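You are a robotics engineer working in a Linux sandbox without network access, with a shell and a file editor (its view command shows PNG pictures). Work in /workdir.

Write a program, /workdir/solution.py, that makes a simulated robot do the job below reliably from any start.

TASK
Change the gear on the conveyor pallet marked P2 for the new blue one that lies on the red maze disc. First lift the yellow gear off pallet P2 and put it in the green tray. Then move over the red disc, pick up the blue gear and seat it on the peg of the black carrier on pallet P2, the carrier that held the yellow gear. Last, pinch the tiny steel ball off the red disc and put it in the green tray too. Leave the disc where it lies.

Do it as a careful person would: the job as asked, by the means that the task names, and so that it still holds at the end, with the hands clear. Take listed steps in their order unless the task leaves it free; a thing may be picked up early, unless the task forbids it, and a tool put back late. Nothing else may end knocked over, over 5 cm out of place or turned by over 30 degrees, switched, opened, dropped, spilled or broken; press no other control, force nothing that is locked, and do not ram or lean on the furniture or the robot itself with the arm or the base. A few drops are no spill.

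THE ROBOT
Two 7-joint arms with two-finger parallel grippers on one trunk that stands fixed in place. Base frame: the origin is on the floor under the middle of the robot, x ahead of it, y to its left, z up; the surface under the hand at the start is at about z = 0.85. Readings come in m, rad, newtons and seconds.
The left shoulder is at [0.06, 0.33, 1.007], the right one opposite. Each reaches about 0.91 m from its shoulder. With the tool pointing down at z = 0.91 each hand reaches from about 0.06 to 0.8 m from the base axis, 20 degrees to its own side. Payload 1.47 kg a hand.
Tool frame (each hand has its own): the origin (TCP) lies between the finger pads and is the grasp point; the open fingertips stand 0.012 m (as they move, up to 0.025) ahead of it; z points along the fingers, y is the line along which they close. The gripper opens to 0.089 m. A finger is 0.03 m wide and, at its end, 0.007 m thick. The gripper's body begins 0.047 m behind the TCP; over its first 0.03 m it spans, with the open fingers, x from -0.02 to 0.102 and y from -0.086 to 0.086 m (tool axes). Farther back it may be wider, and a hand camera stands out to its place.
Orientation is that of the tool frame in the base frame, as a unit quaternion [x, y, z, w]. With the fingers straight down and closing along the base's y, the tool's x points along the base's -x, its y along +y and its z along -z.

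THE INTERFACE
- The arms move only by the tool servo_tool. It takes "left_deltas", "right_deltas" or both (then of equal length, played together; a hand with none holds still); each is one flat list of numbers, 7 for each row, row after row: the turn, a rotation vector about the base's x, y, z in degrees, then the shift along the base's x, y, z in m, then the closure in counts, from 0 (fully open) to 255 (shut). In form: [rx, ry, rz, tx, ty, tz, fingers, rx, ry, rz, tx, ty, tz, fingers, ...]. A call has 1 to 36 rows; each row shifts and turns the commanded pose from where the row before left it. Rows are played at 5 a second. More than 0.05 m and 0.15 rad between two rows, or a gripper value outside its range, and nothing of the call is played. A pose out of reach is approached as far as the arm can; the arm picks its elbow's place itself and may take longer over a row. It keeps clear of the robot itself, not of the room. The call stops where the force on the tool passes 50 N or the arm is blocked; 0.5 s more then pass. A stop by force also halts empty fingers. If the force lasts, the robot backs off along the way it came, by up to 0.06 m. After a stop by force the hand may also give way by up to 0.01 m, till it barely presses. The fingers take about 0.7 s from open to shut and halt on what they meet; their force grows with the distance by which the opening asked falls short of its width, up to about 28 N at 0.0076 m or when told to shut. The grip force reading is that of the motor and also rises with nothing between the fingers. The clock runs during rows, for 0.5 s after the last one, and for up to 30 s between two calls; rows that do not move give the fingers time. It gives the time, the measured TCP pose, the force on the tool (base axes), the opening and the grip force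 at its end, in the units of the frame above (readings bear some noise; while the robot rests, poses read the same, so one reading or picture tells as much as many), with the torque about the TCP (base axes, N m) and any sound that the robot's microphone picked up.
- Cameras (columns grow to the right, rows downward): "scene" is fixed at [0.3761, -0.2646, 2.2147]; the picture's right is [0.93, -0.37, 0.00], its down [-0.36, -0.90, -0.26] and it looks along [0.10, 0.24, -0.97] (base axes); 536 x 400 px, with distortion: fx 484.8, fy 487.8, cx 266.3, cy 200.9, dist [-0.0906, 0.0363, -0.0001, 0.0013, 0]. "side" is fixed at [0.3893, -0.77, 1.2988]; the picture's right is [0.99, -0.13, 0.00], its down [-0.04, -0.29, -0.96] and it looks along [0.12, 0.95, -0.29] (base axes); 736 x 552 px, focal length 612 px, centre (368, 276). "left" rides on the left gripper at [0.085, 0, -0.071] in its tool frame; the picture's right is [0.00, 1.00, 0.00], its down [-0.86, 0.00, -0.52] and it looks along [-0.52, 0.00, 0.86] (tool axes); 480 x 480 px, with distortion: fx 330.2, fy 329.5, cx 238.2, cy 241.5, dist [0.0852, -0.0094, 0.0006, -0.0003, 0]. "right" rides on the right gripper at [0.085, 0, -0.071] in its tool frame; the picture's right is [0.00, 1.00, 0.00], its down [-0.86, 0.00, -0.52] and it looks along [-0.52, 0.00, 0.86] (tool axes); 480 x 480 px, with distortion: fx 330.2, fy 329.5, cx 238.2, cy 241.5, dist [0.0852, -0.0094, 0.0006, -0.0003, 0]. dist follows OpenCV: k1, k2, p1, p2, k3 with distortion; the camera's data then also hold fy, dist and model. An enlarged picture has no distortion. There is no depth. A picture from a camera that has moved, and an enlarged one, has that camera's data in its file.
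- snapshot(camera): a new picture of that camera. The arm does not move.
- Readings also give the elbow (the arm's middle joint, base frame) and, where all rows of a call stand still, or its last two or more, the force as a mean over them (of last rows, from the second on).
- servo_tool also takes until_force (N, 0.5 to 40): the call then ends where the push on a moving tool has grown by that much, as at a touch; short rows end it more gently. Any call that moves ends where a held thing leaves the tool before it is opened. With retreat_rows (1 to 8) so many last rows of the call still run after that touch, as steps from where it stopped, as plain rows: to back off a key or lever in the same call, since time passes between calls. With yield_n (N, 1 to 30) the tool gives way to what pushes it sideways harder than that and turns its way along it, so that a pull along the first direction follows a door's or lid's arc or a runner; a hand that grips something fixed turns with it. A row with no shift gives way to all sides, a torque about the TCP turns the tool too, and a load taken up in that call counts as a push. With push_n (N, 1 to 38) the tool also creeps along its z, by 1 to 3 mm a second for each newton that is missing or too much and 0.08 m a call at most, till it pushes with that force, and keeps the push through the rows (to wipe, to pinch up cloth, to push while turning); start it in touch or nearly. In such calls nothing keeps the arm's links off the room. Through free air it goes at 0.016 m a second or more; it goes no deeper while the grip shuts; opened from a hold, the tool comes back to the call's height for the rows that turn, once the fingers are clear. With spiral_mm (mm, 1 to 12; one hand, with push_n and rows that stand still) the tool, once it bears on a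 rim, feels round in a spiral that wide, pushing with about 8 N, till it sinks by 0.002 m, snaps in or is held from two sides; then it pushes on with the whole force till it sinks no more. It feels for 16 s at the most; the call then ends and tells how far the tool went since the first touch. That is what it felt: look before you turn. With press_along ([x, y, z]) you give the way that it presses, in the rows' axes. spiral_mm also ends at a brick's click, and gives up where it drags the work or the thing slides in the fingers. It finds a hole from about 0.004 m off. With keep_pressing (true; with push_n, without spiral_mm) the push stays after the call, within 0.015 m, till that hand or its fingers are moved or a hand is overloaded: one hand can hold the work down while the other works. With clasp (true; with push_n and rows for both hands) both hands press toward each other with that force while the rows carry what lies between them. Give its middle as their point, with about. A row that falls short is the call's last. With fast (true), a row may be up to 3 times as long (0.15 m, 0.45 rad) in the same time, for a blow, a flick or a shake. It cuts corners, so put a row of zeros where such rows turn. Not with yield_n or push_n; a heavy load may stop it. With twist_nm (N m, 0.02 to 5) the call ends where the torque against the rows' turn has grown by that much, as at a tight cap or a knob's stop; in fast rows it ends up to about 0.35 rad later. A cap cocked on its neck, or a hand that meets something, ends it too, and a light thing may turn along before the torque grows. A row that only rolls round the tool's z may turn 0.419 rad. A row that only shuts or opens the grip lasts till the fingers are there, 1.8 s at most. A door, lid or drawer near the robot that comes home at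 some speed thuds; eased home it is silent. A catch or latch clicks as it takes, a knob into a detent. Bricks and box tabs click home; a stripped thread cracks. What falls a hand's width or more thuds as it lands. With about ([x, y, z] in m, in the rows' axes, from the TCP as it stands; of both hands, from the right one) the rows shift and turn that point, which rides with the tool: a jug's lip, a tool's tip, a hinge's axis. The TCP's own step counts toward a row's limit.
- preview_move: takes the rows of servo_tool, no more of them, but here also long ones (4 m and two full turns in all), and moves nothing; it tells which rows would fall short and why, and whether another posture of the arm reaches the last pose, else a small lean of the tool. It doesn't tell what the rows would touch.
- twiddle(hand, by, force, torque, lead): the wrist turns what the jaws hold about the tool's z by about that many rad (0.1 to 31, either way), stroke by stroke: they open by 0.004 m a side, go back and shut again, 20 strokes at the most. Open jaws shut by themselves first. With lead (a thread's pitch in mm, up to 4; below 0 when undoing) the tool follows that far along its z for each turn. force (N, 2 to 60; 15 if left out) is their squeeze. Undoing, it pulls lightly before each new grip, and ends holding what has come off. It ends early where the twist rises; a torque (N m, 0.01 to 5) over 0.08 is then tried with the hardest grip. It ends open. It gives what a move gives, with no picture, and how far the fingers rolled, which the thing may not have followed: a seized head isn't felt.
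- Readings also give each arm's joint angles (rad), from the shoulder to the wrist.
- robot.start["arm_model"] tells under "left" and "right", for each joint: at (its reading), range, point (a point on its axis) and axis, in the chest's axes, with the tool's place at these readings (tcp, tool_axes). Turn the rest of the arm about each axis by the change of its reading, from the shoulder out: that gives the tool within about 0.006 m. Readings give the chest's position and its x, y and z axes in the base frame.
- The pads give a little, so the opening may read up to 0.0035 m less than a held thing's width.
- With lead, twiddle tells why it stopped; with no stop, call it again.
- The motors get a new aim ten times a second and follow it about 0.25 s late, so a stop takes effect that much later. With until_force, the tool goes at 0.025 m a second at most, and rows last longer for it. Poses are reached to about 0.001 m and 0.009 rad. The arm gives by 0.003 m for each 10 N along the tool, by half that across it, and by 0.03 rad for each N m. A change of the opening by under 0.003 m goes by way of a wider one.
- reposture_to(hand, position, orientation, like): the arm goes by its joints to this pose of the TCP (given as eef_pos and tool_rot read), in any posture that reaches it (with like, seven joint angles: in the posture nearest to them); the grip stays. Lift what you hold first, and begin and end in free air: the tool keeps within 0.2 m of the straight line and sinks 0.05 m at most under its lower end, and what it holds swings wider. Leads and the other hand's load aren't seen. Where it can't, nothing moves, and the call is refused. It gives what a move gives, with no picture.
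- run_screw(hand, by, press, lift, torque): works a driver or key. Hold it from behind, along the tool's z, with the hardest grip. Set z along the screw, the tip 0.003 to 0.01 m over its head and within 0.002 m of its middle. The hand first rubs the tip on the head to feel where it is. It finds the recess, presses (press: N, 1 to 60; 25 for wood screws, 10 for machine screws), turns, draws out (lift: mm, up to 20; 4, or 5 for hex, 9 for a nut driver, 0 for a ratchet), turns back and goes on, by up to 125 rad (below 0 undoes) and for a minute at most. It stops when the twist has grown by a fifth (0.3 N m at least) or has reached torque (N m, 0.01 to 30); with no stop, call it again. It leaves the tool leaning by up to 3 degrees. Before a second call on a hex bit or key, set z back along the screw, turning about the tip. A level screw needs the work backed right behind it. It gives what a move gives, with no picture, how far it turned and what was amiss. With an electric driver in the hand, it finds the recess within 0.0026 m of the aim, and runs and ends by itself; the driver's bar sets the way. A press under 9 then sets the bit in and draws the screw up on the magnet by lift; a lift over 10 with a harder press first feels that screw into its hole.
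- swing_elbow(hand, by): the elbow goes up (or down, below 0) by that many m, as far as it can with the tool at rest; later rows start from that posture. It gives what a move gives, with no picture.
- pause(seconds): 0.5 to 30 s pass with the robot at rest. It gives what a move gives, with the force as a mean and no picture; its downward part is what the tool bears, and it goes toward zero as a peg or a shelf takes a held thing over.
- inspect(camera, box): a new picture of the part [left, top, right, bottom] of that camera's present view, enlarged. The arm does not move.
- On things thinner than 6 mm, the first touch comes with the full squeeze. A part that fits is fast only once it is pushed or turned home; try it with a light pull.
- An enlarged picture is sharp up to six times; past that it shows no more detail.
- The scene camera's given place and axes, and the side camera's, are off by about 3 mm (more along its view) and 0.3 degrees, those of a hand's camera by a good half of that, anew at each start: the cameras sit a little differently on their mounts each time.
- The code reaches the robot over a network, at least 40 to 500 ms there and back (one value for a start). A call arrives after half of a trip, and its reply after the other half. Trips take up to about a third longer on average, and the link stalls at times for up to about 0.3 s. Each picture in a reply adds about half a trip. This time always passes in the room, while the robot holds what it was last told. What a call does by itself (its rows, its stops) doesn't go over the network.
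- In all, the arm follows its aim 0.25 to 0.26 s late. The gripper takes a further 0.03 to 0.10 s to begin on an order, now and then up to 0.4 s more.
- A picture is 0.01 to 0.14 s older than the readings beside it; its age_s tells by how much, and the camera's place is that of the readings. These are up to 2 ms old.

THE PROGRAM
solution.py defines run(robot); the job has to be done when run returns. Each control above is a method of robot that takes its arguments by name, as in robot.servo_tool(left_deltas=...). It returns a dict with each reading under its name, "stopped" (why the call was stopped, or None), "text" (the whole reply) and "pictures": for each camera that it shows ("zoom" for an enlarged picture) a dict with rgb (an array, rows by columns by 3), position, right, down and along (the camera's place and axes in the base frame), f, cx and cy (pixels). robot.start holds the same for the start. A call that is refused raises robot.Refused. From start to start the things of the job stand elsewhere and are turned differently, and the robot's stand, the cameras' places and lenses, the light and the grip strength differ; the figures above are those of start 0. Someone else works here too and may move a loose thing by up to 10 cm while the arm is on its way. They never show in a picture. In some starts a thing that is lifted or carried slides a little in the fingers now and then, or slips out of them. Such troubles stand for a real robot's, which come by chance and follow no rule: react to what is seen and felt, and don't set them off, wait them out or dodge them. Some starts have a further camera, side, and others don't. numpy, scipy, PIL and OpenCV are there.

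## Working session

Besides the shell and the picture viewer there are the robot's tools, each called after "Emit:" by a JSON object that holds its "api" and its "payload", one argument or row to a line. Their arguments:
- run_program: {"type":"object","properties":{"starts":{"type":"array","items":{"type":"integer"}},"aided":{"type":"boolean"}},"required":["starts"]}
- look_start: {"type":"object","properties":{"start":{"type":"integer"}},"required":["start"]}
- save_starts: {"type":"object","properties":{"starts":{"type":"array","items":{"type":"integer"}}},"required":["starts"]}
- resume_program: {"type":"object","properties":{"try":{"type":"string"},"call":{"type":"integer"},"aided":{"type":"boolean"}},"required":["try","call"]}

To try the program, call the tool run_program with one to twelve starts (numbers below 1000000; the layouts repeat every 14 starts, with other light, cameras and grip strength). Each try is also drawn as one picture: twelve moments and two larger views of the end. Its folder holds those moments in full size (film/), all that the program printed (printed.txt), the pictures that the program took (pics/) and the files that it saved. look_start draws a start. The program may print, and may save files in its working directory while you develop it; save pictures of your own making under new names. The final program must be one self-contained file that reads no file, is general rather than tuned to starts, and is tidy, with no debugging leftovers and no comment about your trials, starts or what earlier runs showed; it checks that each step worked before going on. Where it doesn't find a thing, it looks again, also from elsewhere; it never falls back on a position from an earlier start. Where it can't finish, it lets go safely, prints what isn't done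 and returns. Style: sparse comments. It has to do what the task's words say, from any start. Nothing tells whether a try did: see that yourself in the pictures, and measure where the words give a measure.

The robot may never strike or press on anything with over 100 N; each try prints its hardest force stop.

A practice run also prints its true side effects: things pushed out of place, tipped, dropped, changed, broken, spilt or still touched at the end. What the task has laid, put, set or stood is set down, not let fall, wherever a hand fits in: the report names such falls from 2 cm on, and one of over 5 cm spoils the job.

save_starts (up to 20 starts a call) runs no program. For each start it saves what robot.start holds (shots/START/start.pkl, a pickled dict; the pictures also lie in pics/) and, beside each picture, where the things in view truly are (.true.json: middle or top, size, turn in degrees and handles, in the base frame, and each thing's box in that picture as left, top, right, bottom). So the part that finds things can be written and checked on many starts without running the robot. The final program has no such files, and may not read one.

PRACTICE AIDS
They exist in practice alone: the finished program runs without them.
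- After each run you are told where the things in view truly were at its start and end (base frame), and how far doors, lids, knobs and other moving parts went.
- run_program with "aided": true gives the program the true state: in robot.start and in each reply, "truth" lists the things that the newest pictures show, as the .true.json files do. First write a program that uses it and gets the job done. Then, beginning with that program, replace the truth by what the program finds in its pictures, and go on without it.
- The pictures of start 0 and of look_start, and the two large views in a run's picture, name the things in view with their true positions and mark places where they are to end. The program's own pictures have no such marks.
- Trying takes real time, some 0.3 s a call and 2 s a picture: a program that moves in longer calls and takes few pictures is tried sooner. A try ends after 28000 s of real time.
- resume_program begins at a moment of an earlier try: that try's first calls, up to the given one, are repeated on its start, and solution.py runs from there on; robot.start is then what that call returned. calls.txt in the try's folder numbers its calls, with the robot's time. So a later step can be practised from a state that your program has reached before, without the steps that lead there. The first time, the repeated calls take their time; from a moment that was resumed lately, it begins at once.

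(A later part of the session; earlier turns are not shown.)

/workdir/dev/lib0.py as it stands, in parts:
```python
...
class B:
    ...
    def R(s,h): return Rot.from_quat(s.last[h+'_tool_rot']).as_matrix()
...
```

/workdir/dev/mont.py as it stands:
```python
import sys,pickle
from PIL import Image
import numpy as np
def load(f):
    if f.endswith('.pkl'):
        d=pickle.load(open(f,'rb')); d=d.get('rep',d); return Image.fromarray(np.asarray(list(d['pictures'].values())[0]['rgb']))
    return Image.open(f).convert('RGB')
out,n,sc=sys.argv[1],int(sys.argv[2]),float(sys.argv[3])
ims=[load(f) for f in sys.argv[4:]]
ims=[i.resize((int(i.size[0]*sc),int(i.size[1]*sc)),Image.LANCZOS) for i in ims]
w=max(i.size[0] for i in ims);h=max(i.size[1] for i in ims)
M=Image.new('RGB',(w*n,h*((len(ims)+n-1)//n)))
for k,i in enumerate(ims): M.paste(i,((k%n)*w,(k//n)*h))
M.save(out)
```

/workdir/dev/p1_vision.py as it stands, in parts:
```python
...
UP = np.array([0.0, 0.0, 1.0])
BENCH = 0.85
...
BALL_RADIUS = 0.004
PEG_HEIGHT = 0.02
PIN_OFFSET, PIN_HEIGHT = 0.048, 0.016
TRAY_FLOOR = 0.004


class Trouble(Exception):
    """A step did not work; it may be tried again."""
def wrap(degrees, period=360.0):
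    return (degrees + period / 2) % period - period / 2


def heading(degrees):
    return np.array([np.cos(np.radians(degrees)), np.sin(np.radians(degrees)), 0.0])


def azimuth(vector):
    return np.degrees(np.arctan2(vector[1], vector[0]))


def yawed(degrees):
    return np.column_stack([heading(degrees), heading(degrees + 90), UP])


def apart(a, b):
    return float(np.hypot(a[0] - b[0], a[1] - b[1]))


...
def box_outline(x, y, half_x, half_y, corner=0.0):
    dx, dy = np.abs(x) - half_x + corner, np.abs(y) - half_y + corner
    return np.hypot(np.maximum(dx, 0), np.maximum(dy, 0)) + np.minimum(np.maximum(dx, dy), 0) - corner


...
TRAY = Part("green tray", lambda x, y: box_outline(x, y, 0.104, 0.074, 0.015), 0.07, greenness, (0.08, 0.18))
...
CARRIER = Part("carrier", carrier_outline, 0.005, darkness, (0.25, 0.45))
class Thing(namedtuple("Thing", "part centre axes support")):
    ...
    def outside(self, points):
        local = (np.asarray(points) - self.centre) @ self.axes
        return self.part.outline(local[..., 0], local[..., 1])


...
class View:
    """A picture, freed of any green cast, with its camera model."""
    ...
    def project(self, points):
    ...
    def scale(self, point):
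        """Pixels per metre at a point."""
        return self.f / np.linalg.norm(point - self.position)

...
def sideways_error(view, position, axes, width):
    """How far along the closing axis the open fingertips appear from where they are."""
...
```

```bash
cd /workdir && python3 - <<'E'
import pickle,numpy as np
d=pickle.load(open('shots/0/start.pkl','rb'))
print([k for k in d])
for j in d['arm_model']['right']['joints'] if 'joints' in d['arm_model']['right'] else [d['arm_model']['right']]: print(j)
for s in range(0,34,3):
    d=pickle.load(open(f'shots/{s}/start.pkl','rb'))
    from scipy.spatial.transform import Rotation as R
    p=d['pictures']['right']; A=R.from_quat(d['right_tool_rot']).as_matrix()
    print(s,d['chest position'],np.round((np.array(p['position'])-d['right_eef_pos'])@A,4),np.round(np.array(p['along'])@A,3),p['f'],p['rgb'].shape,d['pictures']['scene']['rgb'].shape, d['right_joint angles'][6],d['left_joint angles'][6], np.round(d['right_tool_rot'],2))
E
python3 dev/mont.py pics/m.png 2 1.0 shots/{1,6,8,10}/pics/*side.png
```

```text
['stopped', 'text', 'time_s', 'left_eef_pos', 'left_tool_rot', 'left_force', 'left_moment', 'left_gripper_width', 'left_grasp_force', 'left_joint angles', 'left_elbow', 'right_eef_pos', 'right_tool_rot', 'right_force', 'right_moment', 'right_gripper_width', 'right_grasp_force', 'right_joint angles', 'right_elbow', 'chest position', 'chest axes', 'pictures', 'arm_model']
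{'at': [1.14424, -0.52482, -0.43511, 1.89962, -0.21537, 1.72194, -2.41239], 'range': [[-3.05433, 3.05433], [-2.02458, 2.05949], [-3.05433, 3.05433], [-0.05236, 3.15905], [-3.05433, 3.05433], [-1.65806, 3.10669], [-3.05433, 3.05433]], 'point': [[0.06, -0.33, 0.0], [0.06, -0.33, 0.0], [-0.0007, -0.4637, 0.2536], [0.0364, -0.4353, 0.2774], [0.2915, -0.2297, 0.4038], [0.2915, -0.2297, 0.4038], [0.3482, -0.1791, 0.3068]], 'axis': [[0.0, 0.0, 1.0], [-0.9104, 0.4137, 0.0], [-0.2073, -0.4562, 0.8654], [-0.6747, 0.7073, 0.2112], [0.7374, 0.6584, 0.1506], [-0.666, 0.7459, -0.0001], [0.0001, 0.0, -1.0]], 'slides': [False, False, False, False, False, False, False], 'tcp': [0.3483, -0.1791, 0.157], 'tool_axes': [[-1.0, 0.0003, -0.0001], [0.0003, 1.0, 0.0], [0.0001, 0.0, -1.0]]}
0 [-0.0001, 0.0001, 1.0071] [ 0.0848  0.0006 -0.0711] [-0.517 -0.002  0.856] 330.2 (480, 480, 3) (400, 536, 3) -2.412 -2.501 [0. 1. 0. 0.]
3 [-0.0001, -0.0, 1.0069] [ 0.0853 -0.0008 -0.0709] [-0.518  0.001  0.856] 330.2 (480, 480, 3) (400, 536, 3) 2.594 -2.377 [0. 1. 0. 0.]
6 [-0.0001, 0.0002, 1.0072] [ 0.0854 -0.0005 -0.0708] [-0.516  0.     0.857] 330.2 (480, 480, 3) (400, 536, 3) 2.436 -2.389 [0. 1. 0. 0.]
9 [0.0, -0.0, 1.0069] [ 0.085  -0.0003 -0.0713] [-0.517 -0.     0.856] 330.2 (480, 480, 3) (400, 536, 3) 2.367 -2.382 [0. 1. 0. 0.]
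12 [0.0, 0.0001, 1.007] [ 0.0847 -0.0003 -0.0711] [-0.517  0.001  0.856] 330.2 (480, 480, 3) (400, 536, 3) 2.477 -2.47 [0. 1. 0. 0.]
15 [-0.0001, 0.0, 1.0069] [ 0.0847 -0.0005 -0.0712] [-0.517 -0.     0.856] 330.2 (480, 480, 3) (400, 536, 3) 2.36 -2.393 [0. 1. 0. 0.]
18 [-0.0001, 0.0001, 1.0071] [ 0.0847  0.0004 -0.071 ] [-0.519  0.001  0.855] 330.2 (480, 480, 3) (400, 536, 3) 2.552 -2.501 [0. 1. 0. 0.]
21 [0.0, 0.0001, 1.007] [ 0.0857  0.0002 -0.0712] [-0.518 -0.001  0.855] 330.2 (480, 480, 3) (400, 536, 3) 2.496 -2.421 [0. 1. 0. 0.]
24 [-0.0001, 0.0, 1.0071] [ 0.0847 -0.0004 -0.0712] [-0.517 -0.002  0.856] 330.2 (480, 480, 3) (400, 536, 3) 2.576 -2.536 [0. 1. 0. 0.]
27 [-0.0001, 0.0, 1.0071] [ 0.0845  0.0002 -0.0713] [-0.518  0.     0.856] 330.2 (480, 480, 3) (400, 536, 3) 2.424 -2.536 [0. 1. 0. 0.]
30 [0.0, 0.0, 1.0071] [ 0.085   0.0005 -0.071 ] [-0.517  0.     0.856] 330.2 (480, 480, 3) (400, 536, 3) -2.442 -2.417 [0. 1. 0. 0.]
33 [0.0001, 0.0002, 1.007] [ 0.0853 -0.0002 -0.0709] [-0.517  0.001  0.856] 330.2 (480, 480, 3) (400, 536, 3) 2.304 -2.499 [0. 1. 0. 0.]
```

View /workdir/pics/m.png

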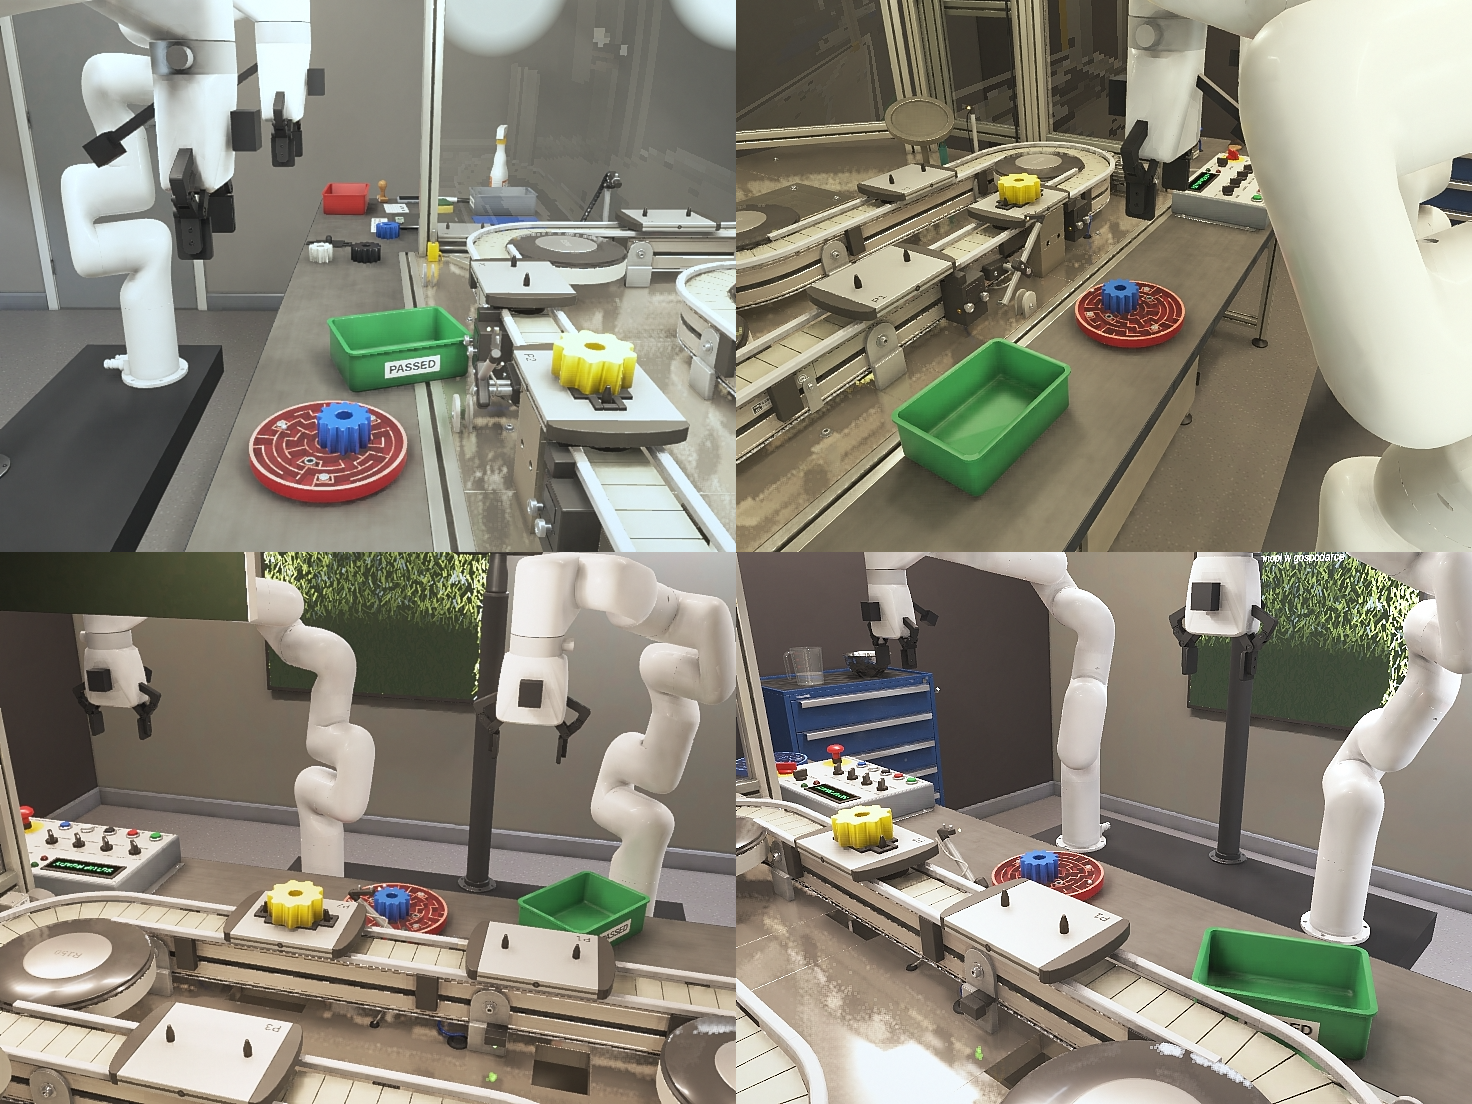

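```bash
cd /workdir && cat > dev/p3_motion.py <<'E'


# ---------------------------------------------------------------- the cell and the arms

OPEN = 0.089
ROOM_TO_TRAVEL = 0.025
CAMERA = np.array([0.085, 0.0, -0.071])


class Pose(namedtuple("Pose", "position axes")):
    """A frame, or a stack of frames."""

    def raised(self, height):
        return Pose(self.position + height * UP, self.axes)

    def carry(self, points):
        return self.position[..., None, :] + points @ np.swapaxes(self.axes, -1, -2)

    def then(self, inner):
        return Pose(self.carry(inner.position[None])[..., 0, :], self.axes @ inner.axes)

    def inverse(self):
        return Pose(-self.position @ self.axes, self.axes.T)

    def pick(self, index):
        return Pose(self.position[index], self.axes[index])


def stack(poses):
    return Pose(*(np.array(column) for column in zip(*poses)))


def frame(thing):
    return Pose(thing.centre, thing.axes)


def turn_between(a, b):
    return np.degrees(Rotation.from_matrix(a @ np.swapaxes(b, -1, -2)).magnitude())


def tool_axes(turn, tilt):
    """Fingers down, leaning by `tilt` toward the heading `turn`, which is the camera's side."""
    cos, sin = np.cos(np.radians(tilt)), np.sin(np.radians(tilt))
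    return yawed(turn) @ np.array([[cos, 0, sin], [0, -1, 0], [sin, 0, -cos]])


def tool_turn(axes):
    return np.degrees(np.arctan2(axes[..., 0, 1], -axes[..., 1, 1]))


def fingertip(width):
    """How far ahead of the TCP the fingers end at an opening."""
    return np.sqrt(0.055 ** 2 - (width / 2 - 0.009) ** 2) - 0.03


def gripper_hull(width):
    """Points on the gripper's outside, in the tool frame."""
    side = [(0, 0), (0.007, 0), (0.014, 0.01), (0.014, 0.02), (0.015, 0.03), (0.018, 0.04), (0.027, 0.048),
            (0.036, 0.056), (0.045, 0.064), (0.048, 0.075)]
    points = [(x, sign * (width / 2 + out), fingertip(width) - back)
              for out, back in side for sign in (-1, 1) for x in (-0.015, 0, 0.015)]
    for back, near, far, half in ((0.044, -0.025, 0.025, 0.052), (0.062, 0.075, 0.111, 0.02), (0.08, -0.059, -0.03, 0.018),
                                  (0.08, -0.03, 0.03, 0.052), (0.12, -0.059, 0.111, 0.02), (0.18, -0.05, 0.05, 0.05)):
        points += [(x, y, -back) for x in np.linspace(near, far, 4) for y in np.linspace(-half, half, 1 + int(half * 130))]
    return np.array(points)


def corner_gap(beside, above):
    return box_outline(np.maximum(beside + 1, 0), np.maximum(above + 1, 0), 1, 1)


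class Cell(dict):
    """What stands where, by part."""

    @property
    def seat(self):
        return self[CARRIER].centre + UP * CARRIER.height / 2

    @property
    def inward(self):
        """The level direction from the conveyor toward the robot."""
        across = self[CARRIER].axes[:, 1]
        return -across * np.sign(across @ self.seat)

    def clearance(self, points, without=None):
        """The least distance from each set of points to the things around."""
        z = points[..., 2]
        gaps = [z - BENCH]
        for part, thing in self.items():
            if part is not without:
                beside = thing.outside(points)
                beside = np.abs(beside + TRAY_WALL / 2) - TRAY_WALL / 2 if part is TRAY else beside
                gaps.append(corner_gap(beside, np.abs((points - thing.centre) @ thing.axes[:, 2]) - part.height / 2))
        if CARRIER in self:
            along, out = (points - self.seat) @ self[CARRIER].axes[:, 0], (points - self.seat) @ self.inward
            above = z - self.seat[2]
            gaps.append(corner_gap(np.hypot(along, out) - PEG_RADIUS, above - PEG_HEIGHT))
            gaps.append(corner_gap(np.hypot(np.abs(along) - PIN_OFFSET, out) - PIN_RADIUS, above - PIN_HEIGHT))
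            gaps.append(corner_gap(out - PALLET_HALF_WIDTH, above + 0.004 - 0.02 * (np.abs(along) > 0.12)))
            gaps.append(np.maximum(corner_gap(out - STOP_LEVER_REACH, above + 0.004), 0.007))
        return np.min(gaps, axis=(0, -1))


class Arm:
    """One arm with its gripper and camera. `load` is the held part and its frame in the tool's."""

    def __init__(self, robot, name, readings, cell):
        self.robot, self.name, self.readings, self.cell = robot, name, readings, cell
        self.side = 1 if name == "left" else -1
        self.shoulder = np.array(readings["chest position"]) + [0.06, 0.33 * self.side, 0]
        self.closure, self.load, self.parked = 0, None, False
        self.camera_errors = []
        self.view_of(robot.start["pictures"][name])

    @property
    def pose(self):
        return Pose(np.array(self.readings[f"{self.name}_eef_pos"]),
                    Rotation.from_quat(self.readings[f"{self.name}_tool_rot"]).as_matrix())

    @property
    def width(self):
        return self.readings[f"{self.name}_gripper_width"]

    def view_of(self, picture):
        """A picture of this hand's camera, whose mounting error is gauged on the open fingertips."""
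        pose = self.pose
        if self.width > OPEN - 0.002 and picture["rgb"].shape[1] > 1.2 * picture["f"]:
            error = sideways_error(View(picture), *pose, self.width)
            self.camera_errors += [] if error is None else [error]
        return View(picture, -pose.axes[:, 1] * np.median(self.camera_errors or [0.0]))

    def look(self):
        return self.view_of(self.robot.snapshot(camera=self.name)["pictures"][self.name])

    def look_closely(self, view, target, radius):
        """An enlarged picture of what lies within `radius` of a point of the present view."""
        size = view.rgb.shape[0]
        half = int(np.clip(radius * view.scale(target), size / 12, size / 2))
        x, y = np.clip(view.project(target), half, size - half).astype(int).tolist()
        reply = self.robot.inspect(camera=self.name, box=[x - half, y - half, x + half, y + half])
        return self.view_of(reply["pictures"]["zoom"])

    def bearing(self, position):
        return azimuth((position - self.shoulder).T)

    def strain(self, poses):
        """How awkward tool poses are for the arm; infinite where it cannot take them."""
        down = poses.axes[..., 2]
        arm = poses.position - 0.247 * down - self.shoulder
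        across = arm - down * np.sum(arm * down, -1, keepdims=True)
        wrist = arm - 0.076 * across / np.linalg.norm(across, axis=-1, keepdims=True)
        span = np.linalg.norm(wrist, axis=-1)
        bearing = self.bearing(poses.position)
        roll = wrap(tool_turn(poses.axes) - bearing)
        lean = (down[..., 0] + 1j * down[..., 1]) * np.exp(-1j * np.radians(bearing))
        forearm = np.arccos(np.clip((0.035 + span ** 2) / (0.702 * span), -1, 1)) - np.arcsin(wrist[..., 2] / span)
        bend = 78 - np.degrees(forearm + np.arcsin(lean.real))
        cost = ((np.maximum(span - 0.58, 0) / 0.03) ** 2 + (np.maximum(0.26 - span, 0) / 0.05) ** 2 + (roll / 100) ** 2
                + (lean.imag / 0.3) ** 2 + (np.maximum(20 - bend, 0) / 12) ** 2)
        return np.where((span > 0.636) | (span < 0.17) | (np.abs(roll) > 150), np.inf, cost)

    def easiest(self, poses, hull, lift=0.0, without=None, extra=0.0):
        """The cost and index of the pose that best spares the arm and keeps the hull off the things."""
        cost = np.maximum(self.strain(poses), self.strain(poses.raised(lift))) + extra
        possible = np.isfinite(cost)
        if possible.any():
            gap = self.cell.clearance(poses.pick(possible).carry(hull), without)
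            cost[possible] += np.where(gap < 0.003, np.inf, (np.maximum(0.013 - gap, 0) / 0.004) ** 2)
        return cost.min(), cost.argmin()

    def hull(self):
        points = gripper_hull(self.width)
        if self.load and self.load.part.teeth:
            points = np.vstack([points, self.load.frame.carry(self.load.part.rims[:, ::9].reshape(-1, 3))])
        return points

    def play(self, poses, **options):
        """Run through tool poses, one a row; tells why the arm stopped early, if it did."""
        rows, last = [], self.pose
        for pose in poses:
            turn = Rotation.from_matrix(pose.axes @ last.axes.T).as_rotvec(degrees=True)
            rows.append([*turn, *(pose.position - last.position), self.closure])
            last = pose
        for first in range(0, len(rows), 36):
            deltas = {f"{self.name}_deltas": np.ravel(rows[first:first + 36]).tolist()}
            self.readings.update(self.robot.servo_tool(**deltas, **options))
            if self.readings["stopped"]:
                break
        return self.readings["stopped"]

    def path(self, start, goal, step):
        """Poses from start to goal that swing round the shoulder and unwind the wrist."""
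        ends = []
        for pose in (start, goal):
            bearing, turn = self.bearing(pose.position), tool_turn(pose.axes)
            roll = wrap(turn - bearing)
            if abs(roll) > 150:
                joint = -np.degrees(self.readings[f"{self.name}_joint angles"][6])
                roll = joint + wrap(roll - joint)
            ends.append([bearing, apart(pose.position, self.shoulder), pose.position[2], bearing + roll,
                         *Rotation.from_matrix(yawed(-turn) @ pose.axes @ tool_axes(0, 0).T).as_rotvec()])
        swing, out, rise, turn, *lean = np.diff(ends, axis=0)[0]
        length = np.linalg.norm([np.radians(swing) * max(ends[0][1], ends[1][1]), out, rise])
        count = int(max(length / step, np.hypot(turn, np.degrees(np.linalg.norm(lean))) / 7.5)) + 1
        return [Pose(self.shoulder * [1, 1, 0] + radius * heading(bearing) + z * UP,
                     yawed(turn) @ Rotation.from_rotvec(lean).as_matrix() @ tool_axes(0, 0))
                for bearing, radius, z, turn, *lean in np.linspace(*ends, count + 1)[1:]]

    def follow(self, poses):
        stopped = self.play(poses)
        self.check_load()
        if stopped:
            raise Trouble(f"the {self.name} arm was stopped: {stopped}")

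    def travel(self, goal):
        """Go to a pose by the lowest way that clears everything."""
        hull, step = self.hull(), 0.025 if self.load else 0.04

        def clear_above(pose):
            heights = np.arange(0, 0.25, 0.005)
            gaps = self.cell.clearance(pose.carry(hull) + heights[:, None, None] * UP)
            return pose.raised(heights[np.argmax(gaps >= ROOM_TO_TRAVEL)])

        start = self.pose
        leave, arrive = clear_above(start), clear_above(goal)
        heights = leave.position[2], arrive.position[2]
        for level in min(heights) + np.arange(0, 0.3, 0.02):
            high = [pose.raised(max(0, level - z)) for pose, z in zip((leave, arrive), heights)]
            if self.cell.clearance(stack(self.path(*high, 0.01)).carry(hull)).min() > 0.8 * ROOM_TO_TRAVEL:
                break
        self.parked = False
        corners = [start] + [high[0]] * bool(high[0].position[2] > start.position[2])
        corners += [high[1]] * bool(high[1].position[2] > goal.position[2]) + [goal]
        self.follow([pose for a, b in zip(corners, corners[1:]) for pose in self.path(a, b, step) + [b]])
        if np.linalg.norm(self.pose.position - goal.position) > 0.012:
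            raise Trouble(f"the {self.name} arm fell short")

    def settle(self, goal, tolerance=0.0008):
        """Make a short move and correct it until the hand stands over the goal."""
        for _ in range(3):
            pose = self.pose
            if (apart(pose.position, goal.position) < tolerance and abs(pose.position[2] - goal.position[2]) < 0.003
                    and turn_between(pose.axes, goal.axes) < 1):
                break
            self.follow(self.path(pose, goal, 0.01))

    def lower(self, goal, force, step=0.004):
        """Go down toward a pose until something is touched; tells whether that happened."""
        touched = self.play(self.path(self.pose, goal, step), until_force=force)
        self.check_load()
        return bool(touched)

    def rise(self, height):
        """Go straight up, gently, and stop where something holds the hand back."""
        goal = self.pose.raised(height)
        caught = self.play(self.path(self.pose, goal, 0.005), until_force=20)
        self.check_load()
        if caught:
            raise Trouble(f"the {self.name} hand was held back")

    def set_fingers(self, width):
        self.closure = round(np.interp(width, [0, 0.006, 0.019, 0.037, 0.054, 0.072, OPEN], [255, 240, 200, 150, 100, 50, 0]))
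        self.play([self.pose])

    def check_load(self):
        if self.load and self.width < 0.4 * self.load.part.radius:
            part, self.load = self.load.part, None
            raise Trouble(f"the {part.name} slipped out of the {self.name} hand")

    def park(self):
        if not self.parked:
            self.travel(Pose(self.shoulder + [0.14, 0.25 * self.side, 0.2], tool_axes(60 * self.side, 0)))
            self.parked = True
E
python3 - <<'E'
s=open('/workdir/dev/p1_vision.py').read()
s=s.replace('''PEG_HEIGHT = 0.02
PIN_OFFSET, PIN_HEIGHT = 0.048, 0.016
TRAY_FLOOR = 0.004
''','''PEG_RADIUS, PEG_HEIGHT = 0.009, 0.02
PIN_OFFSET, PIN_RADIUS, PIN_HEIGHT = 0.048, 0.005, 0.016
PALLET_HALF_WIDTH, STOP_LEVER_REACH = 0.085, 0.14
TRAY_FLOOR, TRAY_WALL = 0.004, 0.008
''')
open('/workdir/dev/p1_vision.py','w').write(s)
E
cat runs/004_start0/pics/*zoom*.json | head -c 600; python3 - <<'E'
import pickle
d=pickle.load(open('/workdir/runs/003_start3/gz.pkl','rb')); d=d.get('rep',d)
print(d.keys(), {k:(v if k!='rgb' else v.shape) for k,v in list(d['pictures'].values())[0].items()}, list(d['pictures']))
E
grep -n "NOTE" runs/007_start0/printed.txt | cut -c1-600 | tail -3
```

```text
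{"position": [0.3893, -0.77, 1.2988], "right": [0.9921, -0.1256, 0.0], "down": [-0.0369, -0.2917, -0.9558], "along": [0.12, 0.9482, -0.294], "f": 1126.6, "cx": 408.5, "cy": 439.8, "age_s": 0.036}{"position": [0.3893, -0.77, 1.2988], "right": [0.9921, -0.1256, 0.0], "down": [-0.0369, -0.2917, -0.9558], "along": [0.12, 0.9482, -0.294], "f": 1126.6, "cx": 414.0, "cy": 441.6, "age_s": 0.041}{"position": [0.3893, -0.77, 1.2988], "right": [0.9921, -0.1256, 0.0], "down": [-0.0369, -0.2917, -0.9558], "along": [0.12, 0.9482, -0.294], "f": 1126.6, "cx": 414.0, "cy": 441.6, "age_s": 0.029}{"position": [0dict_keys(['stopped', 'text', '1.53 times; it has an f, cx and cy of its own', 'truth', 'pictures']) {'position': array([ 0.4816, -0.0112,  1.0956]), 'right': array([ 0.3073, -0.9516, -0.0023]), 'down': array([-0.9511, -0.3071, -0.0325]), 'along': array([ 0.0302,  0.0121, -0.9995]), 'f': 503.7, 'cx': 235.8, 'cy': 243.7, 'age_s': 0.036, 'rgb': (480, 480, 3)} ['zoom']
26:   NOTE {'stopped': "stopped in row 10 (right hand): the force on the tool changed by as much as was asked; the commanded pose now lies on the row's line, as far along as the tool got", 'stopped in row 10 (right hand)': "the force on the tool changed by as much as was asked; the commanded pose now lies on the row's line, as far along as the tool got"}
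```

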